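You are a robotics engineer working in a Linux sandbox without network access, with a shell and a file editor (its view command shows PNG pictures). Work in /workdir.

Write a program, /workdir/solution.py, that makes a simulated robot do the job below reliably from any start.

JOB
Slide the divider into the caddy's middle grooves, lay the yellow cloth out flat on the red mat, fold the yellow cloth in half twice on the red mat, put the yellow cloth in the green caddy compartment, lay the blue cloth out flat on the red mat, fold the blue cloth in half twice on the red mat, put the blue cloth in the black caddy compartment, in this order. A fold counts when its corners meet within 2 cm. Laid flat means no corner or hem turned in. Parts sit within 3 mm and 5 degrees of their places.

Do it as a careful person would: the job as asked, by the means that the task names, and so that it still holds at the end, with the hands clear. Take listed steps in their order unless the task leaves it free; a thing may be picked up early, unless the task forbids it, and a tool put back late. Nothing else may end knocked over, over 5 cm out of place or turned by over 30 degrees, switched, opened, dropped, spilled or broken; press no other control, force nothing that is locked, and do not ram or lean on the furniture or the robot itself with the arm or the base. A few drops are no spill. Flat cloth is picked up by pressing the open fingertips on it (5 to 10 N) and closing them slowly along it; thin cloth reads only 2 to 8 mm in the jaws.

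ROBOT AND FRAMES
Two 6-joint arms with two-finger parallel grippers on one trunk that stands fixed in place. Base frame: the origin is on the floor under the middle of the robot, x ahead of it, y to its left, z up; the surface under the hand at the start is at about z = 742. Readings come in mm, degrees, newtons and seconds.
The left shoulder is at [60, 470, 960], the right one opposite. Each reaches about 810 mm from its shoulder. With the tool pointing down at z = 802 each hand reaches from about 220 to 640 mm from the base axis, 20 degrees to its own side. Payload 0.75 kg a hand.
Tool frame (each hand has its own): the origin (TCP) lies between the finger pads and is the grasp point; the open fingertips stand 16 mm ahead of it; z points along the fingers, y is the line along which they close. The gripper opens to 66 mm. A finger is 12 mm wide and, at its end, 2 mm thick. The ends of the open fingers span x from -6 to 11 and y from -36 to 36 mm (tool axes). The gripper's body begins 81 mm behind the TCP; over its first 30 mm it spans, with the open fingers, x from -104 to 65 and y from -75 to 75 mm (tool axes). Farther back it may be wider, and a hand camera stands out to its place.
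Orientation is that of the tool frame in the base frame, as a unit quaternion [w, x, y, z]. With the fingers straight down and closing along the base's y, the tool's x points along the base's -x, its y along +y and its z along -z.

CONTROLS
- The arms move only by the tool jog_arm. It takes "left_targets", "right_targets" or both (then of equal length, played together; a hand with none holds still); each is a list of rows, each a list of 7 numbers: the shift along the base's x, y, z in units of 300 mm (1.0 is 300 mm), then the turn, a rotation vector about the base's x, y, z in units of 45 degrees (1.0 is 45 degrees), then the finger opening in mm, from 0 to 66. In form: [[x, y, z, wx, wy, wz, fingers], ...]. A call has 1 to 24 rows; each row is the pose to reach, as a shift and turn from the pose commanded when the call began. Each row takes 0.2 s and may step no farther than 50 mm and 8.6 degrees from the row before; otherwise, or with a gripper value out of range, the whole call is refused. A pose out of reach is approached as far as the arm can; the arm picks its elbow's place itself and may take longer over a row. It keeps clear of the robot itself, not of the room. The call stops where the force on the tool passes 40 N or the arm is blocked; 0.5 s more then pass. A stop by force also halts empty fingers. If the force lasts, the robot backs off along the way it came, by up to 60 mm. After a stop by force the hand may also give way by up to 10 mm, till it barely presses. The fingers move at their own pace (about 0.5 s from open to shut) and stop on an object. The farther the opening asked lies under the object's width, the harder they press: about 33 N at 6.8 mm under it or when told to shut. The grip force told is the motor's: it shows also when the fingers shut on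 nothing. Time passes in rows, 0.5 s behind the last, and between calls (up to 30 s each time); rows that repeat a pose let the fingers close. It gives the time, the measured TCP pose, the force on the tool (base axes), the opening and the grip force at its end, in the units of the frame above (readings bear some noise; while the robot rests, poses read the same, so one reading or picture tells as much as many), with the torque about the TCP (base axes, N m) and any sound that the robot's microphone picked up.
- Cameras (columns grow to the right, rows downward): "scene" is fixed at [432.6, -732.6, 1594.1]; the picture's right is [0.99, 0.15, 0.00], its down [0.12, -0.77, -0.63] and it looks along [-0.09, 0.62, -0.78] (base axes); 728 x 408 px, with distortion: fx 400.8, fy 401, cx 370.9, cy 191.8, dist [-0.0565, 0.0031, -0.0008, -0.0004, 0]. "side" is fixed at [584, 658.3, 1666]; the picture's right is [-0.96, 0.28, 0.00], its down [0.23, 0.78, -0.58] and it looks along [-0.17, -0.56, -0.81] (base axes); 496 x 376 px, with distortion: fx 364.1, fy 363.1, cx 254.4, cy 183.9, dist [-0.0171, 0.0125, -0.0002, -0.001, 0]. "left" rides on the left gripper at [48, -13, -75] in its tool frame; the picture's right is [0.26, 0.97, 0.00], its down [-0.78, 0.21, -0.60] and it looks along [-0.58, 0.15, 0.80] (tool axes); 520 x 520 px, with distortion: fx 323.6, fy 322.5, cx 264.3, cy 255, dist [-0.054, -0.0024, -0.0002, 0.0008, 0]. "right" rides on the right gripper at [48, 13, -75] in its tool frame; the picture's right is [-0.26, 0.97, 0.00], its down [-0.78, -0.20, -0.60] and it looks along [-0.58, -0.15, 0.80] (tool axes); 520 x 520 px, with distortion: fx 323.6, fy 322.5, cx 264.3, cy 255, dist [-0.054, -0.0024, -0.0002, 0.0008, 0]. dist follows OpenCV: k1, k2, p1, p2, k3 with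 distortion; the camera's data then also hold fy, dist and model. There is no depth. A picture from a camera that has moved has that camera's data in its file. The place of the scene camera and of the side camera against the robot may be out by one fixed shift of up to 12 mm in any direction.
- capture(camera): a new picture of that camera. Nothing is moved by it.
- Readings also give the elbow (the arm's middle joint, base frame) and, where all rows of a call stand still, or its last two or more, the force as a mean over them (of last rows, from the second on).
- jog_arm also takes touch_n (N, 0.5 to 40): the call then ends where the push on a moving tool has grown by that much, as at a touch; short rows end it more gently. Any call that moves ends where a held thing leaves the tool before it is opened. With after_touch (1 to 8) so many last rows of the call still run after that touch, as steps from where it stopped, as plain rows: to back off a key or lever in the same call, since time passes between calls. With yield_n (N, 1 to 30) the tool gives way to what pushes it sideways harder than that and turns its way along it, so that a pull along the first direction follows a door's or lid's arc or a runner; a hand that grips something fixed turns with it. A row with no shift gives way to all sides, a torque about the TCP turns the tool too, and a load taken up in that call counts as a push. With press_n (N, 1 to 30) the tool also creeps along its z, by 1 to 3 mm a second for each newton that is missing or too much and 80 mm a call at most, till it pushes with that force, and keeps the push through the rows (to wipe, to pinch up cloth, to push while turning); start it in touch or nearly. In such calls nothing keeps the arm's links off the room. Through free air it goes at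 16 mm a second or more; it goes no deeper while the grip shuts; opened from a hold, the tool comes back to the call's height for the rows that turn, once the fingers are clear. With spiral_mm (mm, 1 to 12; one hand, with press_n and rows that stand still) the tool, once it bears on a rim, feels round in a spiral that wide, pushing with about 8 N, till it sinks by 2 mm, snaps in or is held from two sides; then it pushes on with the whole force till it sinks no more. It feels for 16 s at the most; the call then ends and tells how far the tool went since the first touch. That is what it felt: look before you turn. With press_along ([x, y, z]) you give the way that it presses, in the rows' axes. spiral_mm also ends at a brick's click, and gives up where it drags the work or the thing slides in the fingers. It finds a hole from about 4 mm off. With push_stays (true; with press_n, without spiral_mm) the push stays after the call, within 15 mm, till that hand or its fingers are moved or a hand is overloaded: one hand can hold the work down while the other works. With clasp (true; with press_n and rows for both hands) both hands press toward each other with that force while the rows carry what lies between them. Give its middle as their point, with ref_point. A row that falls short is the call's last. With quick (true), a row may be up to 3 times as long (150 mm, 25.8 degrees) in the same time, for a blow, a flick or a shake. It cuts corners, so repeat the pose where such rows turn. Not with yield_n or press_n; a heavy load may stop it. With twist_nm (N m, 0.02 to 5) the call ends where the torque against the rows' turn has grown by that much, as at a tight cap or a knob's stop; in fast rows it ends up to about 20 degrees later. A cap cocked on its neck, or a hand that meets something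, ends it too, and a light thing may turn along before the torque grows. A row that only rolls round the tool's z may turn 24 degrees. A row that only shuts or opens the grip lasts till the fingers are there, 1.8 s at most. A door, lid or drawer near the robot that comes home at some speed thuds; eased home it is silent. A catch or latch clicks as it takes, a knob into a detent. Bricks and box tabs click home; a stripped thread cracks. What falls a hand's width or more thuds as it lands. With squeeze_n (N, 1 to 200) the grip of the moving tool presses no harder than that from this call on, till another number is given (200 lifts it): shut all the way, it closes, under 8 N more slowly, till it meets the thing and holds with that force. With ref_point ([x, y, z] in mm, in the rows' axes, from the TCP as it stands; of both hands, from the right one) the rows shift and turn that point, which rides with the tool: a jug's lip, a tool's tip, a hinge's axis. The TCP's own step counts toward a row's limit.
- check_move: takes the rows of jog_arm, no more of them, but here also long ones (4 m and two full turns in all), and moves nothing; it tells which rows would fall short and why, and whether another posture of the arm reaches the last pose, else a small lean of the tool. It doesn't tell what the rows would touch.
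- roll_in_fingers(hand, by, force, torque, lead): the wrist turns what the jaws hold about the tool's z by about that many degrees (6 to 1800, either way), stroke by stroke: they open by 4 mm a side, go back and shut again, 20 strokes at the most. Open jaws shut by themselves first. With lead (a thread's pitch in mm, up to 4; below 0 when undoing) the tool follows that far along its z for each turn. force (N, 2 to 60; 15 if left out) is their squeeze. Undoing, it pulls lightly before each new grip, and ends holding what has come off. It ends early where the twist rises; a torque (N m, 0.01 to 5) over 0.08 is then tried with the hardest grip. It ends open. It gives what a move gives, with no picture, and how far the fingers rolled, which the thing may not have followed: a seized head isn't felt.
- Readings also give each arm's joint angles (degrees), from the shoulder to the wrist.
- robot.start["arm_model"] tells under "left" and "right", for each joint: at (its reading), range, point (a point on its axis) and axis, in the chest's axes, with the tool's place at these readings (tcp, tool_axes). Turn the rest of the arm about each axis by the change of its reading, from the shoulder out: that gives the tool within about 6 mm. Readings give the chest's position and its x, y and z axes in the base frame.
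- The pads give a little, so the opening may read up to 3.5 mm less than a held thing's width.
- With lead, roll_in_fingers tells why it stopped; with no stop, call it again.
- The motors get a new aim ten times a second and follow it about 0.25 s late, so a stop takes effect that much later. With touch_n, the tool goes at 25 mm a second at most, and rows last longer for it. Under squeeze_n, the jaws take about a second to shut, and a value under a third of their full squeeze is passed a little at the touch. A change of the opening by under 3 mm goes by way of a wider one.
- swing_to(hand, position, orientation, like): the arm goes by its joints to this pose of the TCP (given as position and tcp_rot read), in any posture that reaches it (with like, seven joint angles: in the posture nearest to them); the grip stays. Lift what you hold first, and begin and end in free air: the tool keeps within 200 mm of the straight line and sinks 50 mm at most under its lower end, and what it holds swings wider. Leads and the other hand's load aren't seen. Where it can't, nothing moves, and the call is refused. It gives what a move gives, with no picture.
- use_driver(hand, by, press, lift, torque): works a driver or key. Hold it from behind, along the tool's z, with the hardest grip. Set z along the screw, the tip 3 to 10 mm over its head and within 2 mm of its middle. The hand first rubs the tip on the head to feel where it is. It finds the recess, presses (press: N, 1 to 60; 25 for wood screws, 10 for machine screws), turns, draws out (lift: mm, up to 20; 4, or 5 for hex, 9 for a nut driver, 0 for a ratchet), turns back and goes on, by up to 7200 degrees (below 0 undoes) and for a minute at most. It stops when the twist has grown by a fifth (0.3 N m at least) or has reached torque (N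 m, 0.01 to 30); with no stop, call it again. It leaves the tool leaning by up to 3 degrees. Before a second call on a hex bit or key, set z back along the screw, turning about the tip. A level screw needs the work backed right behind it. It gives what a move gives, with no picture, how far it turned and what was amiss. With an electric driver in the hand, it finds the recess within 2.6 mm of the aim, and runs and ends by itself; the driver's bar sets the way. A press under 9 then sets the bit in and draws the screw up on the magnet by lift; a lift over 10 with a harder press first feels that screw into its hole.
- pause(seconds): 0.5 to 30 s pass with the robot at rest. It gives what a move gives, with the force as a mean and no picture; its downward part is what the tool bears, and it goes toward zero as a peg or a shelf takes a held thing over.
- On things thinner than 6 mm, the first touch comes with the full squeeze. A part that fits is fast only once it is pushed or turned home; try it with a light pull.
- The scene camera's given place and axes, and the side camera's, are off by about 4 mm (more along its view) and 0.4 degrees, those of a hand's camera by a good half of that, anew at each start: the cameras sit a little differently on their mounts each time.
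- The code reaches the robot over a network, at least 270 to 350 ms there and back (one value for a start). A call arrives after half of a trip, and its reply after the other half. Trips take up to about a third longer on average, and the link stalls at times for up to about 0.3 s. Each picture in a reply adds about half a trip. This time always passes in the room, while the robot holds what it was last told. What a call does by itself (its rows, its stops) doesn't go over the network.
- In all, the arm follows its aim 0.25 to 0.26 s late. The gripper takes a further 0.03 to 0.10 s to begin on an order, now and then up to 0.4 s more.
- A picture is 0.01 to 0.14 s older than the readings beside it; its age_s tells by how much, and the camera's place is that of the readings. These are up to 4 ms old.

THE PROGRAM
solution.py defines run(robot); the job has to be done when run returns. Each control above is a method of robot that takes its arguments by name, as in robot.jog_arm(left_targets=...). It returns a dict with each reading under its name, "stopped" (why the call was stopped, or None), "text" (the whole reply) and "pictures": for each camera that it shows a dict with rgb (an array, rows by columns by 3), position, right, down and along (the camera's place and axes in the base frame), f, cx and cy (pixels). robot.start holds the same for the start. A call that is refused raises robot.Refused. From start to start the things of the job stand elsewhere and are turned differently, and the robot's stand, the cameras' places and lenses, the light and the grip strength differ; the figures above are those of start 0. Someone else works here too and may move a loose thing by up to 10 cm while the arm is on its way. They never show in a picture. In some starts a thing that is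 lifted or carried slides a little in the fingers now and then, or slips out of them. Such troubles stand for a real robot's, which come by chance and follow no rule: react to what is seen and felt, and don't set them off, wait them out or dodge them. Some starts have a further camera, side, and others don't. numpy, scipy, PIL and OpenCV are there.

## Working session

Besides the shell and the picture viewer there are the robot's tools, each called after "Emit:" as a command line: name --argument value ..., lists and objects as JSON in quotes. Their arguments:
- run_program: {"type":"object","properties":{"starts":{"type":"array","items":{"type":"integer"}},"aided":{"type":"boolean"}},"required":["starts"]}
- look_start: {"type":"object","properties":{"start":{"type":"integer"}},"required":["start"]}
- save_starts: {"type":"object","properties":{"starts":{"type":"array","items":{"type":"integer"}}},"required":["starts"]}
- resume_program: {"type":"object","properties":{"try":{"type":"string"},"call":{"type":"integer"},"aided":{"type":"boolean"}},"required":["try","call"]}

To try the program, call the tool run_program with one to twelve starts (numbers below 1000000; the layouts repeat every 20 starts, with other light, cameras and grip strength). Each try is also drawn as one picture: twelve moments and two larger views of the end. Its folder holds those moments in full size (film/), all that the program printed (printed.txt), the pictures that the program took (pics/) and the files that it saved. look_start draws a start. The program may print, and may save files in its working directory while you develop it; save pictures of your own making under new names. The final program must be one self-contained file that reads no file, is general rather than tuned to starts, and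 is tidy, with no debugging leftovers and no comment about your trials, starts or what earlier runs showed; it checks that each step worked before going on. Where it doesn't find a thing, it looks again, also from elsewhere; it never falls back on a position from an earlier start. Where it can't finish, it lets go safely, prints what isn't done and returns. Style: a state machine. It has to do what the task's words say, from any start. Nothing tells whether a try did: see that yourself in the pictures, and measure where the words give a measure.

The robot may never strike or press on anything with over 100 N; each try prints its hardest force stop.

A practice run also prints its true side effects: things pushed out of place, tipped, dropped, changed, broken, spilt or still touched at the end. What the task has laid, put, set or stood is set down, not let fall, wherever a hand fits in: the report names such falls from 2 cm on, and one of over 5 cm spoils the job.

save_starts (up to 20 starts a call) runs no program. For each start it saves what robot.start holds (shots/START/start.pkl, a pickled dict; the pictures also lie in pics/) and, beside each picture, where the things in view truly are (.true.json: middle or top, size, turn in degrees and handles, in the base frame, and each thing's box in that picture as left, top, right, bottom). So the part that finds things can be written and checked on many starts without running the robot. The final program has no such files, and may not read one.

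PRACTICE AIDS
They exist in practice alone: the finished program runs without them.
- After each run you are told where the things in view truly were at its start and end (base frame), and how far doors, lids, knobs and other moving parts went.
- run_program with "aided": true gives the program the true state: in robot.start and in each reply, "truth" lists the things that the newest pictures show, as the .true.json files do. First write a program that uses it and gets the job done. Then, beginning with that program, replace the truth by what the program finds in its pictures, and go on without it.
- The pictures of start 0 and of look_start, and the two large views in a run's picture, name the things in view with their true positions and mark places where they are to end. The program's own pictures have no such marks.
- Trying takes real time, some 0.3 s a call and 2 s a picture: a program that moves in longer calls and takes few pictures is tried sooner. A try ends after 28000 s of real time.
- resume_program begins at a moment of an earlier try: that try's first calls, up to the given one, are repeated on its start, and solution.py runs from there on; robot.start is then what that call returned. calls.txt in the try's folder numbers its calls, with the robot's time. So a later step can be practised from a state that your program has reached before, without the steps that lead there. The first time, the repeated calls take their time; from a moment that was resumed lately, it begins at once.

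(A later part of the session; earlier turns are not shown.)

```bash
cd /workdir; ls; wc -l src/*.py dev/*.py; cat src/a_geometry.py src/b_view.py
```

```text
__pycache__
dev
pics
runs
shots
solution.py
src
start0
    83 src/a_geometry.py
   222 src/b_view.py
   306 src/c_arm.py
   117 src/d2_wood_sight.py
   160 src/d_cloth_sight.py
   173 src/e_handling.py
   359 src/f_cloth_job.py
    19 dev/an1.py
    35 dev/an2.py
    32 dev/an3.py
    18 dev/an4.py
    25 dev/an5.py
    35 dev/an6.py
    20 dev/an7.py
    84 dev/base0.py
    30 dev/charts.py
    13 dev/charts2.py
    99 dev/cloth1.py
   113 dev/cloth2.py
    14 dev/common.py
    20 dev/dv1.py
    15 dev/dv2.py
    18 dev/e1.py
   109 dev/e10.py
    12 dev/e11.py
    15 dev/e12.py
    24 dev/e2.py
    24 dev/e3.py
    25 dev/e4.py
    33 dev/e5.py
    55 dev/e6.py
    60 dev/e7.py
    36 dev/e8.py
    22 dev/e9.py
    37 dev/fake.py
    15 dev/fake_states.py
    12 dev/flow.py
    20 dev/fm.py
    89 dev/fold1.py
    26 dev/fr1.py
    87 dev/hook.py
    41 dev/lib.py
    31 dev/pin1.py
    19 dev/pin2.py
    19 dev/show.py
    54 dev/tools.py
    30 dev/watch.py
  2905 total
import math
import re

import cv2
import numpy as np
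from scipy import ndimage, optimize
from scipy.spatial.transform import Rotation

HANDS = ("left", "right")
SIDE = {"left": 1.0, "right": -1.0}
OTHER = {"left": "right", "right": "left"}
UP = np.array([0.0, 0.0, 1.0])

TABLE_Z = 740.0
MAT_Z = 742.0
MAT_HALF = np.array([210.0, 200.0])
FINGERTIP = np.array([2.0, 0.0, 16.0])
OPEN = 66.0


# ---------------------------------------------------------------- geometry

def unit(v):
    v = np.asarray(v, float)
    return v / (np.linalg.norm(v) + 1e-12)


def length(v):
    return float(np.linalg.norm(v))


def wrap(degrees, period=360.0):
    return (degrees + period / 2) % period - period / 2


def heading(v):
    return math.degrees(math.atan2(v[1], v[0]))


def toward(degrees):
    return np.array([math.cos(math.radians(degrees)), math.sin(math.radians(degrees))])


def left_of(v):
    return np.array([-v[1], v[0]])


def at(xy, z):
    return np.array([xy[0], xy[1], z], float)


def turn(vector):
    """Rotation matrix of a rotation vector in degrees."""
    return cv2.Rodrigues(np.radians(np.asarray(vector, float)))[0]


def turn_vector(matrix):
    return np.degrees(cv2.Rodrigues(np.ascontiguousarray(matrix))[0].ravel())


def tool(yaw=0.0, lean=0.0, lean_to=None):
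    """Fingers down, the camera looking toward yaw, the fingertips leaning toward lean_to."""
    way = toward(yaw if lean_to is None else lean_to)
    return turn([lean * way[1], -lean * way[0], 0]) @ turn([0, 0, yaw]) @ np.diag([-1.0, 1.0, -1.0])


class Frame:
    """A place and a heading on the table."""

    def __init__(self, origin, yaw):
        self.origin = np.array(origin[:2], float)
        self.yaw = float(yaw)
        self.axes = np.array([toward(yaw), toward(yaw + 90)])

    def world(self, local):
        return self.origin + np.asarray(local, float) @ self.axes

    def local(self, world):
        return (np.asarray(world, float)[..., :2] - self.origin) @ self.axes.T

    def points(self, local):
        local = np.atleast_2d(np.asarray(local, float))
        return np.c_[self.world(local[:, :2]), local[:, 2]]


# ---------------------------------------------------------------- pictures

def disc(radius):
    return cv2.getStructuringElement(cv2.MORPH_ELLIPSE, (2 * radius + 1, 2 * radius + 1))


def morph(mask, operation, radius):
    return cv2.morphologyEx(mask.astype(np.uint8), operation, disc(radius)) > 0


def largest_part(mask):
    labels, count = ndimage.label(mask)
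    return labels == 1 + np.bincount(labels.ravel())[1:].argmax() if count else mask


class Colours:
    """Log ratios of red and of blue to green, and the brightness."""

    def __init__(self, red, blue, bright):
        self.red, self.blue, self.bright = red, blue, bright

    def is_mat(self):
        return (self.red > 0.42) & (self.blue > -0.26) & (self.blue < 0.2) & (self.bright > 38)

    def is_table(self):
        return (np.abs(self.red) < 0.16) & (np.abs(self.blue) < 0.14) & (self.bright > 72)

    def is_yellow(self):
        return (self.blue < -0.8) & (self.red < 0.55) & (self.red > 0.05) & (self.bright > 35)

    def is_blue(self):
        return (self.blue > 0.13) & (self.red < -0.08) & (self.bright > 34)

    def is_green(self):
        return (self.red < -0.17) & (self.blue < -0.1) & (self.bright > 35)

    def is_brown(self, low, high):
        """Whether the hue lies in a range, on a scale from red at 0 to yellow at 1."""
        red, blue = np.exp(self.red), np.exp(self.blue)
        hue = (1 - blue) / np.maximum(red - blue, 1e-3)
        return (hue > low) & (hue < high) & (self.red - self.blue > 0.3) & (self.bright > 30)


class View(Colours):
    """A picture, its camera's pose, and its colours freed of the camera's cast."""

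    MAT_TINT = np.array([0.70, -0.04])

    def __init__(self, picture, cast=None):
        self.rgb = np.asarray(picture["rgb"]).astype(np.float32)
        self.height, self.width = self.rgb.shape[:2]
        self.position = np.array(picture["position"], float)
        axes = np.array([picture["right"], picture["down"], picture["along"]], float)
        self.axes = Rotation.from_matrix(axes).as_matrix()
        self.focal = np.array([picture["f"], picture.get("fy", picture["f"])], float)
        self.centre = np.array([picture["cx"], picture["cy"]], float)
        self.dist = np.array(picture.get("dist", np.zeros(5)), float)
        smooth = cv2.GaussianBlur(self.rgb, (0, 0), 0.8) + 2.0
        tint = np.log(smooth[..., [0, 2]] / smooth[..., [1]])
        mat = (tint[..., 0] > 0.48) & (np.abs(tint[..., 1] + 0.12) < 0.22) & (smooth[..., 0] > 60)
        if mat.sum() > 3000:
            cast = np.median(tint[mat], axis=0) - self.MAT_TINT
        self.cast = np.array([0.03, -0.08]) if cast is None else cast
        super().__init__(tint[..., 0] - self.cast[0], tint[..., 1] - self.cast[1], smooth.max(axis=2))
        self.clear = np.pad(np.ones((self.height - 6, self.width - 6), np.uint8), 3)

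    def project(self, points):
        local = (np.atleast_2d(points) - self.position) @ self.axes.T
        depth = np.maximum(local[:, 2], 1.0)
        x, y = local[:, 0] / depth, local[:, 1] / depth
        k1, k2, p1, p2, k3 = self.dist
        r2 = np.minimum(x * x + y * y, 3.0)
        radial = 1 + r2 * (k1 + r2 * (k2 + r2 * k3))
        u = x * radial + 2 * p1 * x * y + p2 * (r2 + 2 * x * x)
        v = y * radial + p1 * (r2 + 2 * y * y) + 2 * p2 * x * y
        pixels = np.c_[u, v] * self.focal + self.centre
        pixels[(local[:, 2] < 1.0) | (r2 >= 3.0)] = -1e4
        return pixels

    def local_rays(self, pixels):
        matrix = np.array([[self.focal[0], 0, self.centre[0]], [0, self.focal[1], self.centre[1]], [0, 0, 1]])
        flat = cv2.undistortPoints(np.asarray(pixels, float).reshape(-1, 1, 2), matrix, self.dist).reshape(-1, 2)
        return np.c_[flat, np.ones(len(flat))]

    def on_plane(self, pixels, z):
        rays = self.local_rays(pixels) @ self.axes
        reach = (z - self.position[2]) / np.minimum(rays[:, 2], -1e-3)
        return self.position[:2] + rays[:, :2] * reach[:, None]

    def inside(self, pixels, margin=0):
        return ((pixels >= margin) & (pixels <= [self.width - 1 - margin, self.height - 1 - margin])).all(axis=-1)

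    def sample(self, image, pixels):
        pixels = np.asarray(pixels, float)
        return ndimage.map_coordinates(image, [pixels[..., 1], pixels[..., 0]], order=1, mode="nearest")

    def correct(self, shift, turned, pivot):
        """Move the camera with a rigid motion about a pivot."""
        self.position = pivot + shift + turned @ (self.position - pivot)
        self.axes = self.axes @ turned.T

    def colours_at(self, points):
        """The colours seen at a grid of points, black where the picture does not show them."""
        pixels = self.project(points.reshape(-1, 3)).astype(np.float32).reshape(*points.shape[:2], 2)
        return Colours(*(cv2.remap(layer.astype(np.float32), pixels, None, cv2.INTER_LINEAR)
                         for layer in (self.red, self.blue, self.bright * self.clear)))

    def blank_out(self, points):
        """Disregard the part of the picture that a convex body with these corners covers."""
        local = (points - self.position) @ self.axes.T
        pixels = local[:, :2] / np.maximum(local[:, 2:], 3) * self.focal + self.centre
        cv2.fillConvexPoly(self.clear, cv2.convexHull(np.clip(pixels, -3000, 3000).astype(np.int32)), 0)

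    def edge_offsets(self, pixels, outward):
        """How far outward from these pixels, to a fraction, one colour gives way to another."""
        steps = np.arange(-3.5, 3.6, 0.5)
        line = pixels[:, None] + steps[None, :, None] * outward[:, None]
        colours = np.stack([self.sample(self.rgb[..., k], line) for k in range(3)], axis=-1)
        inner = colours[:, :2].mean(axis=1, keepdims=True)
        change = colours[:, -2:].mean(axis=1, keepdims=True) - inner
        share = ((colours - inner) * change).sum(axis=-1) / np.maximum((change ** 2).sum(axis=-1), 100)
        return steps[-1] + 0.25 - 0.5 * np.clip(share, 0, 1).sum(axis=1)

    def sharpness_at(self, points):
        """Pixels to the square millimetre of a level surface."""
        way = points - self.position
        distance = np.linalg.norm(way, axis=-1)
        return (self.focal[0] / distance) ** 2 * np.abs(way[..., 2]) / distance


def mat_border(view):
    """Pixels, to a fraction, where the mat ends and the bare table begins."""
    mask = cv2.morphologyEx(view.is_mat().astype(np.uint8), cv2.MORPH_OPEN, np.ones((3, 3), np.uint8))
    outlines, _ = cv2.findContours(mask, cv2.RETR_LIST, cv2.CHAIN_APPROX_NONE)
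    outlines = [o[::2, 0] for o in outlines if len(o) > 40]
    if not outlines:
        return np.zeros((0, 2))
    pixels = np.vstack(outlines).astype(float)
    pixels = pixels[view.inside(pixels, 7)]
    soft = cv2.GaussianBlur(mask.astype(np.float32), (0, 0), 2.5)
    outward = -np.c_[view.sample(cv2.Sobel(soft, cv2.CV_32F, 1, 0), pixels),
                     view.sample(cv2.Sobel(soft, cv2.CV_32F, 0, 1), pixels)]
    outward /= np.linalg.norm(outward, axis=1, keepdims=True) + 1e-9
    table = view.is_table().astype(np.float32)
    keep = (view.sample(table, pixels + 4 * outward) > 0.9) & (view.sample(table, pixels + 6 * outward) > 0.9)
    pixels, outward = pixels[keep], outward[keep]
    steps = np.arange(-3.5, 4.6, 0.5)
    green = view.sample(view.rgb[..., 1], pixels[:, None] + steps[None, :, None] * outward[:, None])
    inner, outer = green[:, :2].mean(axis=1, keepdims=True), green[:, -2:].mean(axis=1, keepdims=True)
    share = np.clip((green - inner) / np.maximum(outer - inner, 10), 0, 1)
    offset = steps[-1] + 0.25 - 0.5 * share.sum(axis=1)
    return pixels + offset[:, None] * outward


def mat_misfit(mat, position, rays):
    """Angles in degrees by which rays miss the nearest edge of the mat, and the edges' numbers."""
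    camera = mat.local(position)
    misses, gaps = [], []
    for axis, sign in ((0, 1), (0, -1), (1, 1), (1, -1)):
        z = TABLE_Z if sign * camera[axis] > MAT_HALF[axis] else MAT_Z
        point = at(mat.origin + sign * MAT_HALF[axis] * mat.axes[axis], z)
        normal = unit(np.cross(at(mat.axes[1 - axis], 0), point - position))
        spot = mat.local(position + rays * ((z - position[2]) / np.minimum(rays[:, 2], -1e-3))[:, None])
        misses.append(np.degrees(rays @ normal))
        gaps.append(np.hypot(spot[:, axis] - sign * MAT_HALF[axis],
                             np.maximum(np.abs(spot[:, 1 - axis]) - MAT_HALF[1 - axis], 0)))
    edge = np.argmin(gaps, axis=0)
    return np.array(misses)[edge, np.arange(len(rays))], edge


def fit_to_mat(view, mat, pivot, shift_sd, turn_sd):
    """The rigid motion that lays a camera's sight of the mat's edges onto the mat, with its covariance."""
    pixels = mat_border(view)
    if len(pixels) < 25:
        return None
    rays = view.local_rays(pixels) @ view.axes
    rays /= np.linalg.norm(rays, axis=1, keepdims=True)
    prior = 1 / np.r_[np.broadcast_to(shift_sd, 3), np.broadcast_to(turn_sd, 3)]

    def misses(x):
        turned = turn(x[3:])
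        return mat_misfit(mat, pivot + x[:3] + turned @ (view.position - pivot), rays @ turned.T)[0]

    x = np.zeros(6)
    for scale in (4.0, 2.0, 1.0, 0.5, 0.25, 0.15, 0.15):
        miss = misses(x)
        weight = 1 / (1 + (miss / scale) ** 2) / max(scale, 0.3)
        slope = np.column_stack([(misses(x + 1e-3 * step) - miss) / 1e-3 for step in np.eye(6)])
        slope[np.abs(slope).max(axis=1) > 5] = 0
        slope *= weight[:, None]
        information = slope.T @ slope + np.diag(prior ** 2)
        x -= np.linalg.solve(information, slope.T @ (miss * weight) + prior ** 2 * x)
    if np.mean(np.abs(misses(x)) < 0.3) < 0.5:
        return None
    return x, np.linalg.inv(information)


def find_mat(view):
    """The mat's middle and heading from a fixed camera's picture, or None."""
    labels, count = ndimage.label(ndimage.binary_opening(view.is_mat(), iterations=2))
    rows, columns = np.nonzero(labels)
    if len(rows) < 500:
        return None
    spots = view.on_plane(np.c_[columns, rows], MAT_Z)
    within_reach = (np.abs(spots - [450, 0]) < [400, 450]).all(axis=1)
    if within_reach.sum() < 500:
        return None
    largest = np.bincount(labels[rows, columns][within_reach]).argmax()
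    spots = spots[labels[rows, columns] == largest]
    rays = view.local_rays(mat_border(view)) @ view.axes
    rays /= np.linalg.norm(rays, axis=1, keepdims=True)
    box = cv2.minAreaRect(spots.astype(np.float32))
    x = np.array([*box[0], wrap(box[2], 90)])
    for scale in (1.5, 0.4):
        x = optimize.least_squares(lambda x: mat_misfit(Frame(x[:2], x[2]), view.position, rays)[0], x,
                                   loss="cauchy", f_scale=scale, x_scale=[3, 3, 1]).x
    mat = Frame(x[:2], x[2])
    miss, edge = mat_misfit(mat, view.position, rays)
    seen = np.bincount(edge[np.abs(miss) < 0.4], minlength=4) >= 8
    return mat if seen.sum() >= 3 else None
```

```bash
cd /workdir; cat src/c_arm.py src/d2_wood_sight.py
```

```text
# ---------------------------------------------------------------- arms

FINGER_PARTS = np.array([[(x, y, z) for z, xs, ys in part for x in xs for y in ys] for part in (
    ((17, (-8, 9), (-1.5, 4)), (-50, (-18, 24), (-1, 30))), ((-32, (-15, 21), (8, 60)), (-62, (-20, 26), (0, 60))))])


class Pose:
    """A hand's place, its heading about the vertical, the lean of its fingers and their opening."""

    def __init__(self, position, yaw, lean=(0.0, 0.0), grip=None):
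        self.position = np.array(position, float)
        self.yaw = float(yaw)
        self.lean = np.array(lean, float)
        self.grip = grip

    @classmethod
    def of(cls, position, matrix, near_yaw):
        fingers = matrix[:, 2]
        lean = unit(fingers[:2]) * math.degrees(math.acos(np.clip(-fingers[2], -1, 1)))
        upright = turn([-lean[1], lean[0], 0]) @ matrix
        return cls(position, near_yaw + wrap(heading(-upright[:2, 0]) - near_yaw), lean)

    @property
    def matrix(self):
        return tool(self.yaw, length(self.lean), heading(self.lean))

    @property
    def tip(self):
        return self.position + self.matrix @ FINGERTIP

    def but(self, position=None, yaw=None, lean=None, grip=None, by=(0, 0, 0)):
        return Pose((self.position if position is None else position) + np.asarray(by, float),
                    self.yaw if yaw is None else yaw, self.lean if lean is None else lean,
                    self.grip if grip is None else grip)

    def with_tip_at(self, tip):
        return self.but(by=np.asarray(tip, float) - self.tip)

    def blend(self, other, share):
        return Pose(self.position + share * (other.position - self.position),
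                    self.yaw + share * (other.yaw - self.yaw), self.lean + share * (other.lean - self.lean),
                    self.grip + share * (other.grip - self.grip))


class Arm:
    """One arm's geometry, and a model of how far its readings lie from the truth.

    The model holds six joint offsets, a shift of the base and the hand camera's seat. It is learnt
    from the edges of the mat in the hand camera's pictures.
    """

    SPAN = 588.0
    PRIOR = np.r_[1.0, 0.5, 0.6, 2.5, 1.6, 2.2, 10.0, 10.0, 2.0, 2.6, 1.5, 2.6, 0.2, 0.2, 0.1]
    BALLS = np.array([[0, 50, -98, 33], [0, -50, -98, 33], [-80, 0, -85, 33], [-40, 0, -110, 25], [45, 0, -88, 27],
                      [0, 0, -105, 40], [0, 0, -150, 42], [0, 25, -50, 25], [0, -25, -50, 25], [0, 0, -5, 30]])
    SLACK = np.diag([0.4, 0.4, 0.4, 0.05, 0.05, 0.05]) ** 2

    def __init__(self, hand, start):
        model = start["arm_model"][hand]
        points = np.array(model["point"], float)
        self.hand = hand
        self.shoulder = points[1] + start["chest position"]
        self.upper = length(points[3] - points[1])
        self.fore = length(points[5] - points[3])
        self.wrist_to_tcp = length(np.array(model["tcp"]) - points[5])
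        self.grip = OPEN
        self.information = np.diag(self.PRIOR ** -2.0)
        self.evidence = np.zeros(len(self.PRIOR))
        self.errors = np.zeros(len(self.PRIOR))

    def radial(self, position):
        return heading(np.asarray(position)[:2] - self.shoulder[:2])

    def within_turn(self, position, yaw):
        """The heading nearest to this one that the wrist reaches there without going round."""
        radial = self.radial(position)
        return float(np.clip(yaw, radial - 165, radial + 165))

    def elbow_for(self, wrists):
        """Where the elbow stands, upward, for wrists at these places."""
        way = wrists - self.shoulder
        flat = np.linalg.norm(way[..., :2], axis=-1, keepdims=True)
        span = np.clip(np.linalg.norm(way, axis=-1, keepdims=True), 50, self.upper + self.fore - 1)
        rise = (np.arctan2(way[..., 2:], flat)
                + np.arccos((self.upper ** 2 + span ** 2 - self.fore ** 2) / (2 * self.upper * span)))
        return self.shoulder + self.upper * (np.cos(rise) * way * [1, 1, 0] / flat + np.sin(rise) * UP)

    def bulk(self, pose):
        """Middles and radii of balls that fill the gripper and the forearm."""
        matrix = pose.matrix
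        wrist = pose.position - self.wrist_to_tcp * matrix[:, 2]
        forearm = np.linspace(wrist, self.elbow_for(wrist), 7)
        return np.vstack([pose.position + self.BALLS[:, :3] @ matrix.T, forearm]), np.r_[self.BALLS[:, 3], [48] * 7]

    def joint_axes(self, pose):
        fingers = pose.matrix[:, 2]
        wrist = pose.position - self.wrist_to_tcp * fingers
        elbow = self.elbow_for(wrist)
        across = unit(np.cross(UP, wrist - self.shoulder))
        forearm = unit(wrist - elbow)
        return [(UP, self.shoulder), (across, self.shoulder), (across, elbow),
                (forearm, wrist), (unit(np.cross(forearm, fingers)), wrist), (fingers, wrist)]

    def least_lean(self, read, way, most):
        """How much farther a pose has to lean that way for the arm to reach it, or None."""
        extra = np.arange(0, most, 1.0)
        leans = np.radians(read.lean + extra[:, None] * way)
        sizes = np.linalg.norm(leans, axis=1, keepdims=True) + 1e-9
        fingers = np.c_[leans / sizes * np.sin(sizes), -np.cos(sizes)]
        wrists = read.tip - (self.wrist_to_tcp + FINGERTIP[2]) * fingers
        elbows = self.elbow_for(wrists)
        forearms = (wrists - elbows) / self.fore
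        across = np.cross(UP, unit(read.tip - self.shoulder))
        fits = ((np.linalg.norm(wrists - self.shoulder, axis=1) < self.SPAN)
                & (elbows[:, 2] > self.shoulder[2] + 0.22 * self.upper)
                & (np.cross(forearms, fingers) @ across > 0.17) & ((forearms * fingers).sum(axis=1) > -0.5))
        return float(extra[fits.argmax()]) if fits.any() else None

    def within_reach(self, read):
        out = toward(self.radial(read.tip))
        extra = self.least_lean(read, out, 95)
        return read.but(lean=read.lean + extra * out).with_tip_at(read.tip) if extra else read

    def leaning(self, tip, yaw, level=False, least=0.0, grip=None):
        """The most upright pose with the fingertips there, or None; if level, both are at one height."""
        out = toward(self.radial(tip))
        way = toward(yaw) * np.sign(toward(yaw) @ out + 1e-9) if level else out
        pose = Pose(tip, yaw, least * way, grip).with_tip_at(tip)
        extra = self.least_lean(self.read_of(pose), way, 38 - least if level else 95)
        return None if extra is None else pose.but(lean=(least + extra + min(extra, 2)) * way).with_tip_at(tip)

    def error_terms(self, pose, camera=None):
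        """How each of the model's numbers shifts and turns the tool, or else its camera, about the TCP."""
        terms = np.zeros((6, len(self.PRIOR)))
        for k, (axis, point) in enumerate(self.joint_axes(pose)):
            terms[:, k] = np.r_[np.radians(np.cross(axis, pose.position - point)), axis]
        terms[:3, 6:9] = np.eye(3)
        if camera is not None:
            terms[:3, 9:12] = pose.matrix
            for k, axis in enumerate(pose.matrix.T):
                terms[:, 12 + k] = np.r_[np.radians(np.cross(axis, pose.position - camera)), axis]
        return terms

    def _moved(self, pose, sign):
        error = sign * self.error_terms(pose) @ self.errors
        return Pose.of(pose.position + error[:3], turn(error[3:]) @ pose.matrix, pose.yaw).but(grip=pose.grip)

    def true_of(self, read):
        return self._moved(read, 1)

    def read_of(self, true):
        return self._moved(true, -1)

    def learn(self, view, read, mat):
        fit = fit_to_mat(view, mat, read.position, 20.0, 6.0)
        if fit is None:
            return False
        terms = self.error_terms(read, view.position)
        noise = 0.2 * fit[1] + self.SLACK
        surprise = fit[0] - terms @ self.errors
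        spread = noise + terms @ np.linalg.solve(self.information, terms.T)
        if surprise @ np.linalg.solve(spread, surprise) > 60:
            return False
        self.information += terms.T @ np.linalg.solve(noise, terms)
        self.evidence += terms.T @ np.linalg.solve(noise, fit[0])
        self.errors = np.linalg.solve(self.information, self.evidence)
        return True

    def place_camera(self, view, read):
        error = self.error_terms(read, view.position) @ self.errors
        view.correct(error[:3], turn(error[3:]), read.position)


class Rig:
    """The robot: moves given as true poses, and pictures with true camera poses."""

    def __init__(self, robot):
        self.robot = robot
        self.reading = robot.start
        self.arms = {hand: Arm(hand, robot.start) for hand in HANDS}
        self.fixed = {name: None for name in ("scene", "side") if name in robot.start["pictures"]}
        self.casts = {}

    def read(self, hand):
        w, x, y, z = self.reading[hand + "_tcp_rot"]
        position = np.array(self.reading[hand + "_position"], float)
        pose = Pose.of(position, Rotation.from_quat([x, y, z, w]).as_matrix(), self.arms[hand].radial(position))
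        return pose.but(grip=self.arms[hand].grip)

    def pose(self, hand):
        return self.arms[hand].true_of(self.read(hand))

    def opening(self, hand):
        return float(self.reading[hand + "_opening"])

    def clearance(self, poses):
        """The gap between the two grippers and forearms; a hand with no pose given stays as it is."""
        (left, left_radii), (right, right_radii) = (self.arms[hand].bulk(poses.get(hand) or self.pose(hand))
                                                    for hand in HANDS)
        return float((np.linalg.norm(left[:, None] - right, axis=2) - left_radii[:, None] - right_radii).min())

    def park(self, hand):
        """Take a hand up and out to its own side."""
        now = self.pose(hand)
        parked = Pose([350, SIDE[hand] * 400, 1050], -SIDE[hand] * 45)
        return self.move({hand: [now.but(by=UP * max(0, 900 - now.position[2])), parked]})

    def untangle(self, hand):
        """Swing an arm whose wrist has flipped over back to its usual posture."""
        joints = self.reading[hand + "_joint angles"]
        if abs(joints[4]) < 100 and joints[5] > -5:
            return
        self.move({hand: self.pose(hand).but(by=80 * UP)})
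        x, y, z, w = Rotation.from_matrix(tool(-SIDE[hand] * 45)).as_quat()
        self.reading = self.robot.swing_to(hand=hand, position=[380.0, SIDE[hand] * 300, 1020.0],
                                           orientation=[w, x, y, z], like=[28, 0, 0, 100, 0, 80, -17])

    def picture(self, camera):
        view = View(self.robot.capture(camera=camera)["pictures"][camera], self.casts.get(camera))
        self.casts[camera] = view.cast
        return view

    def look(self, camera, learn_from=None):
        view = self.picture(camera)
        if camera in HANDS:
            if learn_from is not None:
                self.arms[camera].learn(view, self.read(camera), learn_from)
            self.arms[camera].place_camera(view, self.read(camera))
            pose = self.pose(camera)
            for part in FINGER_PARTS + [0, self.opening(camera) / 2, 0]:
                for side in (1, -1):
                    view.blank_out(pose.position + part * [1, side, 1] @ pose.matrix.T)
        elif self.fixed[camera] is not None:
            view.correct(self.fixed[camera][:3], turn(self.fixed[camera][3:]), view.position)
        return view

    def jog(self, rows, **options):
        """Play rows of poses as they are to be read, as shifts from the present readings."""
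        targets = {}
        for hand, poses in rows.items():
            now = self.read(hand)
            targets[hand + "_targets"] = [
                [*map(float, (pose.position - now.position) / 300),
                 *map(float, turn_vector(pose.matrix @ now.matrix.T) / 45), float(np.clip(pose.grip, 0, OPEN))]
                for pose in poses]
            self.arms[hand].grip = poses[-1].grip
        self.reading = self.robot.jog_arm(**targets, **options)
        return self.reading["stopped"]

    def rows_along(self, ways, step):
        """Rows that take the hands together through their true poses, leaning where the reach asks for it."""
        rows = [{hand: self.read(hand) for hand in ways}]
        for k in range(max(map(len, ways.values()))):
            goals = {}
            for hand, way in ways.items():
                goal = self.arms[hand].read_of(way[min(k, len(way) - 1)])
                radial = self.arms[hand].radial(goal.position)
                goals[hand] = goal.but(yaw=radial + wrap(goal.yaw - radial),
                                       grip=rows[-1][hand].grip if goal.grip is None else goal.grip)
            for row in steps_between(rows[-1], goals, step, 7.0):
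                row = {hand: self.arms[hand].within_reach(pose) for hand, pose in row.items()}
                rows += steps_between(rows[-1], row, 48.0, 8.0)
        return rows[1:]

    def move(self, ways, step=44.0, rest=0, **options):
        """Take the hands through their true poses. Gives why they stopped short, or None."""
        rows = self.rows_along({hand: way if isinstance(way, list) else [way] for hand, way in ways.items()}, step)
        gap = min(self.clearance({hand: self.arms[hand].true_of(pose) for hand, pose in row.items()}) for row in rows)
        idle = [hand for hand in HANDS if hand not in ways and self.arms[hand].grip > 0]
        if idle and gap < min(40, self.clearance({}) - 3):
            self.park(idle[0])
        elif gap < min(-12, self.clearance({}) - 3):
            return "the other arm is in the way"
        rows += rows[-1:] * rest
        for _ in range(len(rows) // 20 + 4):
            now = {hand: self.read(hand) for hand in ways}
            now = {hand: pose.but(yaw=rows[0][hand].yaw + wrap(pose.yaw - rows[0][hand].yaw))
                   for hand, pose in now.items()}
            rows = steps_between(now, rows[0], 49.0, 8.2) + rows[1:]
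            stopped = self.jog({hand: [row[hand] for row in rows[:24]] for hand in ways}, **options)
            cut = re.search(r"in row (\d+).*left the tool|out of reach.*?row (\d+)", self.reading["text"])
            if stopped and "left the tool" not in stopped:
                return stopped
            if cut and stopped and any(rows[0][hand].grip == rows[-1][hand].grip == 0 and not self.holds(hand)
                                       for hand in ways):
                return stopped
            rows = rows[int(cut.group(1) or cut.group(2)) if cut else 24:]
            if not rows:
                return None
        return "out of reach"

    def holds(self, hand):
        return self.arms[hand].grip == 0 and self.opening(hand) > 0.6 and self.squeeze(hand) > 1.0

    def squeeze(self, hand):
        return float(self.reading[hand + "_gripper_force"])


def steps_between(starts, goals, step, twist):
    """Even steps of the hands from one set of poses to another."""
    count = max(1, *(math.ceil(max(length(goals[hand].position - start.position) / step,
                                   math.hypot(goals[hand].yaw - start.yaw, length(goals[hand].lean - start.lean)) / twist))
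                     for hand, start in starts.items()))
    return [{hand: start.blend(goals[hand], k / count) for hand, start in starts.items()} for k in range(1, count + 1)]


# ---------------------------------------------------------------- the caddy and the divider as seen

class Block(Frame):
    """A wooden thing with an oblong top, placed by fitting its edges to pictures.

    Its x runs along its length. Rise and slope tell how far its top is off its usual height.
    """

    HALF = TOP = HUES = LOOSENESS = None
    LOW = np.array([150.0, -760.0])
    CELL, CELLS = 3.0, (210, 340)

    def __init__(self, numbers):
        super().__init__(numbers[:2], numbers[2])
        self.numbers = np.array(numbers, float)
        self.rise, self.slope = numbers[3:]

    def points(self, local):
        return super().points(local) + UP * (self.rise + local[:, :1] * math.tan(math.radians(self.slope)))

    def edges(self, camera):
        """Pieces of the outline as a camera at that place sees it: two ends and the way outward."""
        for axis in (0, 1):
            for sign in (1, -1):
                if sign * camera[axis] < self.HALF[axis] + 4:
                    outward, along = sign * np.eye(2)[axis], np.eye(2)[1 - axis] * (self.HALF - 1.5)
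                    yield at(outward * self.HALF - along, self.TOP), at(outward * self.HALF + along, self.TOP), outward

    @classmethod
    def search(cls, views):
        """The place where the shape of the top best matches the colour seen at its height."""
        cells = np.stack(np.meshgrid(*map(np.arange, cls.CELLS), indexing="ij"), axis=-1)
        points = np.concatenate([cls.LOW + cls.CELL * cells, np.full((*cls.CELLS, 1), cls.TOP)], axis=-1)
        seen = [view.colours_at(points) for view in views]
        share = sum(one.is_brown(*cls.HUES) for one in seen) / np.maximum(sum(one.bright > 0 for one in seen), 1)
        reach = np.arange(-85, 86) * cls.CELL
        offsets = np.stack(np.meshgrid(reach, reach, indexing="ij"), axis=-1)
        matches = []
        for yaw in np.arange(-90, 90, 3.0):
            depth = (cls.HALF - np.abs(Frame((0, 0), yaw).local(offsets))).min(axis=-1)
            rim, around = (depth > -0.5) & (depth < 7), (depth < -2) & (depth > -12)
            match = cv2.filter2D(share ** 2, -1, rim / rim.sum() - 0.5 * around / around.sum())
            matches.append((match.max(), *(cls.LOW + cls.CELL * cells.reshape(-1, 2)[match.argmax()]), yaw))
        return cls([*max(matches)[1:], 0, 0])

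    def marks(self, view, member, reach):
        """Points of the outline, where the picture shows them, and the way outward in the picture."""
        pieces = [(np.linspace(start, end, max(3, int(length(end - start) / 5))), unit(end - start), outward)
                  for start, end, outward in self.edges(self.local(view.position))]
        local = np.vstack([spots for spots, _, _ in pieces])
        pixels = view.project(self.points(local))
        along, aside = (view.project(self.points(np.vstack(moved))) - pixels for moved in zip(*(
            (spots + way, spots + at(outward, 0)) for spots, way, outward in pieces)))
        outward = along[:, ::-1] * [1, -1] / (np.linalg.norm(along, axis=1, keepdims=True) + 1e-9)
        outward *= np.sign((outward * aside).sum(axis=1, keepdims=True))
        steps = np.arange(-reach - 4, reach + 5)
        line = pixels[:, None] + steps[None, :, None] * outward[:, None]
        fall = ndimage.correlate1d(view.sample(member, line), [1, 1, 1, 0, -1, -1, -1], axis=1) / 3
        fall *= ndimage.minimum_filter1d(view.sample(view.clear, line), 9, axis=1)
        best = np.argmax((fall - 0.3 * np.abs(steps) / reach)[:, 4:-4], axis=1) + 4
        rows = np.arange(len(line))
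        found, shown = fall[rows, best] > 0.6, view.sample(view.clear, pixels) > 0
        edge = line[rows, best]
        edge += view.edge_offsets(edge, outward)[:, None] * outward
        return local[found], edge[found], outward[found], int(shown.sum())

    def fitted(self, views):
        """The thing as the pictures show it near here, or None."""
        members = [view.is_brown(*self.HUES).astype(np.float32) for view in views]
        block, prior = self, 1 / np.array([50, 50, 20, *self.LOOSENESS])
        for reach in (18, 10, 5, 3, 3):
            marks = [block.marks(view, member, reach) for view, member in zip(views, members)]

            def misses(numbers):
                return np.concatenate([((view.project(type(self)(numbers).points(local)) - edge) * outward).sum(axis=1)
                                       for view, (local, edge, outward, _) in zip(views, marks)])

            if len(misses(block.numbers)) < 20:
                return None
            block = type(self)(optimize.least_squares(
                lambda x: np.r_[misses(x), (x - np.r_[self.numbers[:3], 0, 0]) * prior], block.numbers,
                loss="cauchy", f_scale=reach / 4).x)
        good = np.abs(misses(block.numbers)) < 1.2
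        return block if good.sum() > 0.5 * sum(mark[3] for mark in marks) else None

    @classmethod
    def find(cls, views, near=None):
        return near and near.fitted(views) or cls.search(views).fitted(views)


class Caddy(Block):
    HALF, TOP, HUES, LOOSENESS = np.array([212.0, 107.0]), 782.0, (0.43, 0.66), (0.05, 0.01)
    FLOOR, STRIP, COMPARTMENT = 747.0, 12.0, 108.0

    def edges(self, camera):
        yield from super().edges(camera)
        for side in (1, -1):
            yield at((side * self.STRIP, -75), self.FLOOR), at((side * self.STRIP, 75), self.FLOOR), (side, 0)

    def greenness(self, views, side):
        spots = np.stack(np.meshgrid(side * np.arange(20, 200, 3), np.arange(-92, 92, 3), self.FLOOR), axis=-1)
        points = self.points(spots.reshape(-1, 3)).reshape(*spots.shape[:2], 3)
        return sum(view.colours_at(points).is_green().sum() for view in views)


class Divider(Block):
    HALF, TOP, HUES, LOOSENESS = np.array([99.5, 3.0]), 795.0, (0.2, 0.44), (20.0, 10.0)
    HEIGHT = 50.0

    def edges(self, camera):
        yield from super().edges(camera)
        for end in (1, -1):
            if end * camera[0] < self.HALF[0] and abs(camera[1]) > 40:
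                corner = self.HALF * [end, np.sign(camera[1])]
                yield at(corner, self.TOP - 2), at(corner, self.TOP - 40), (end, 0)
```

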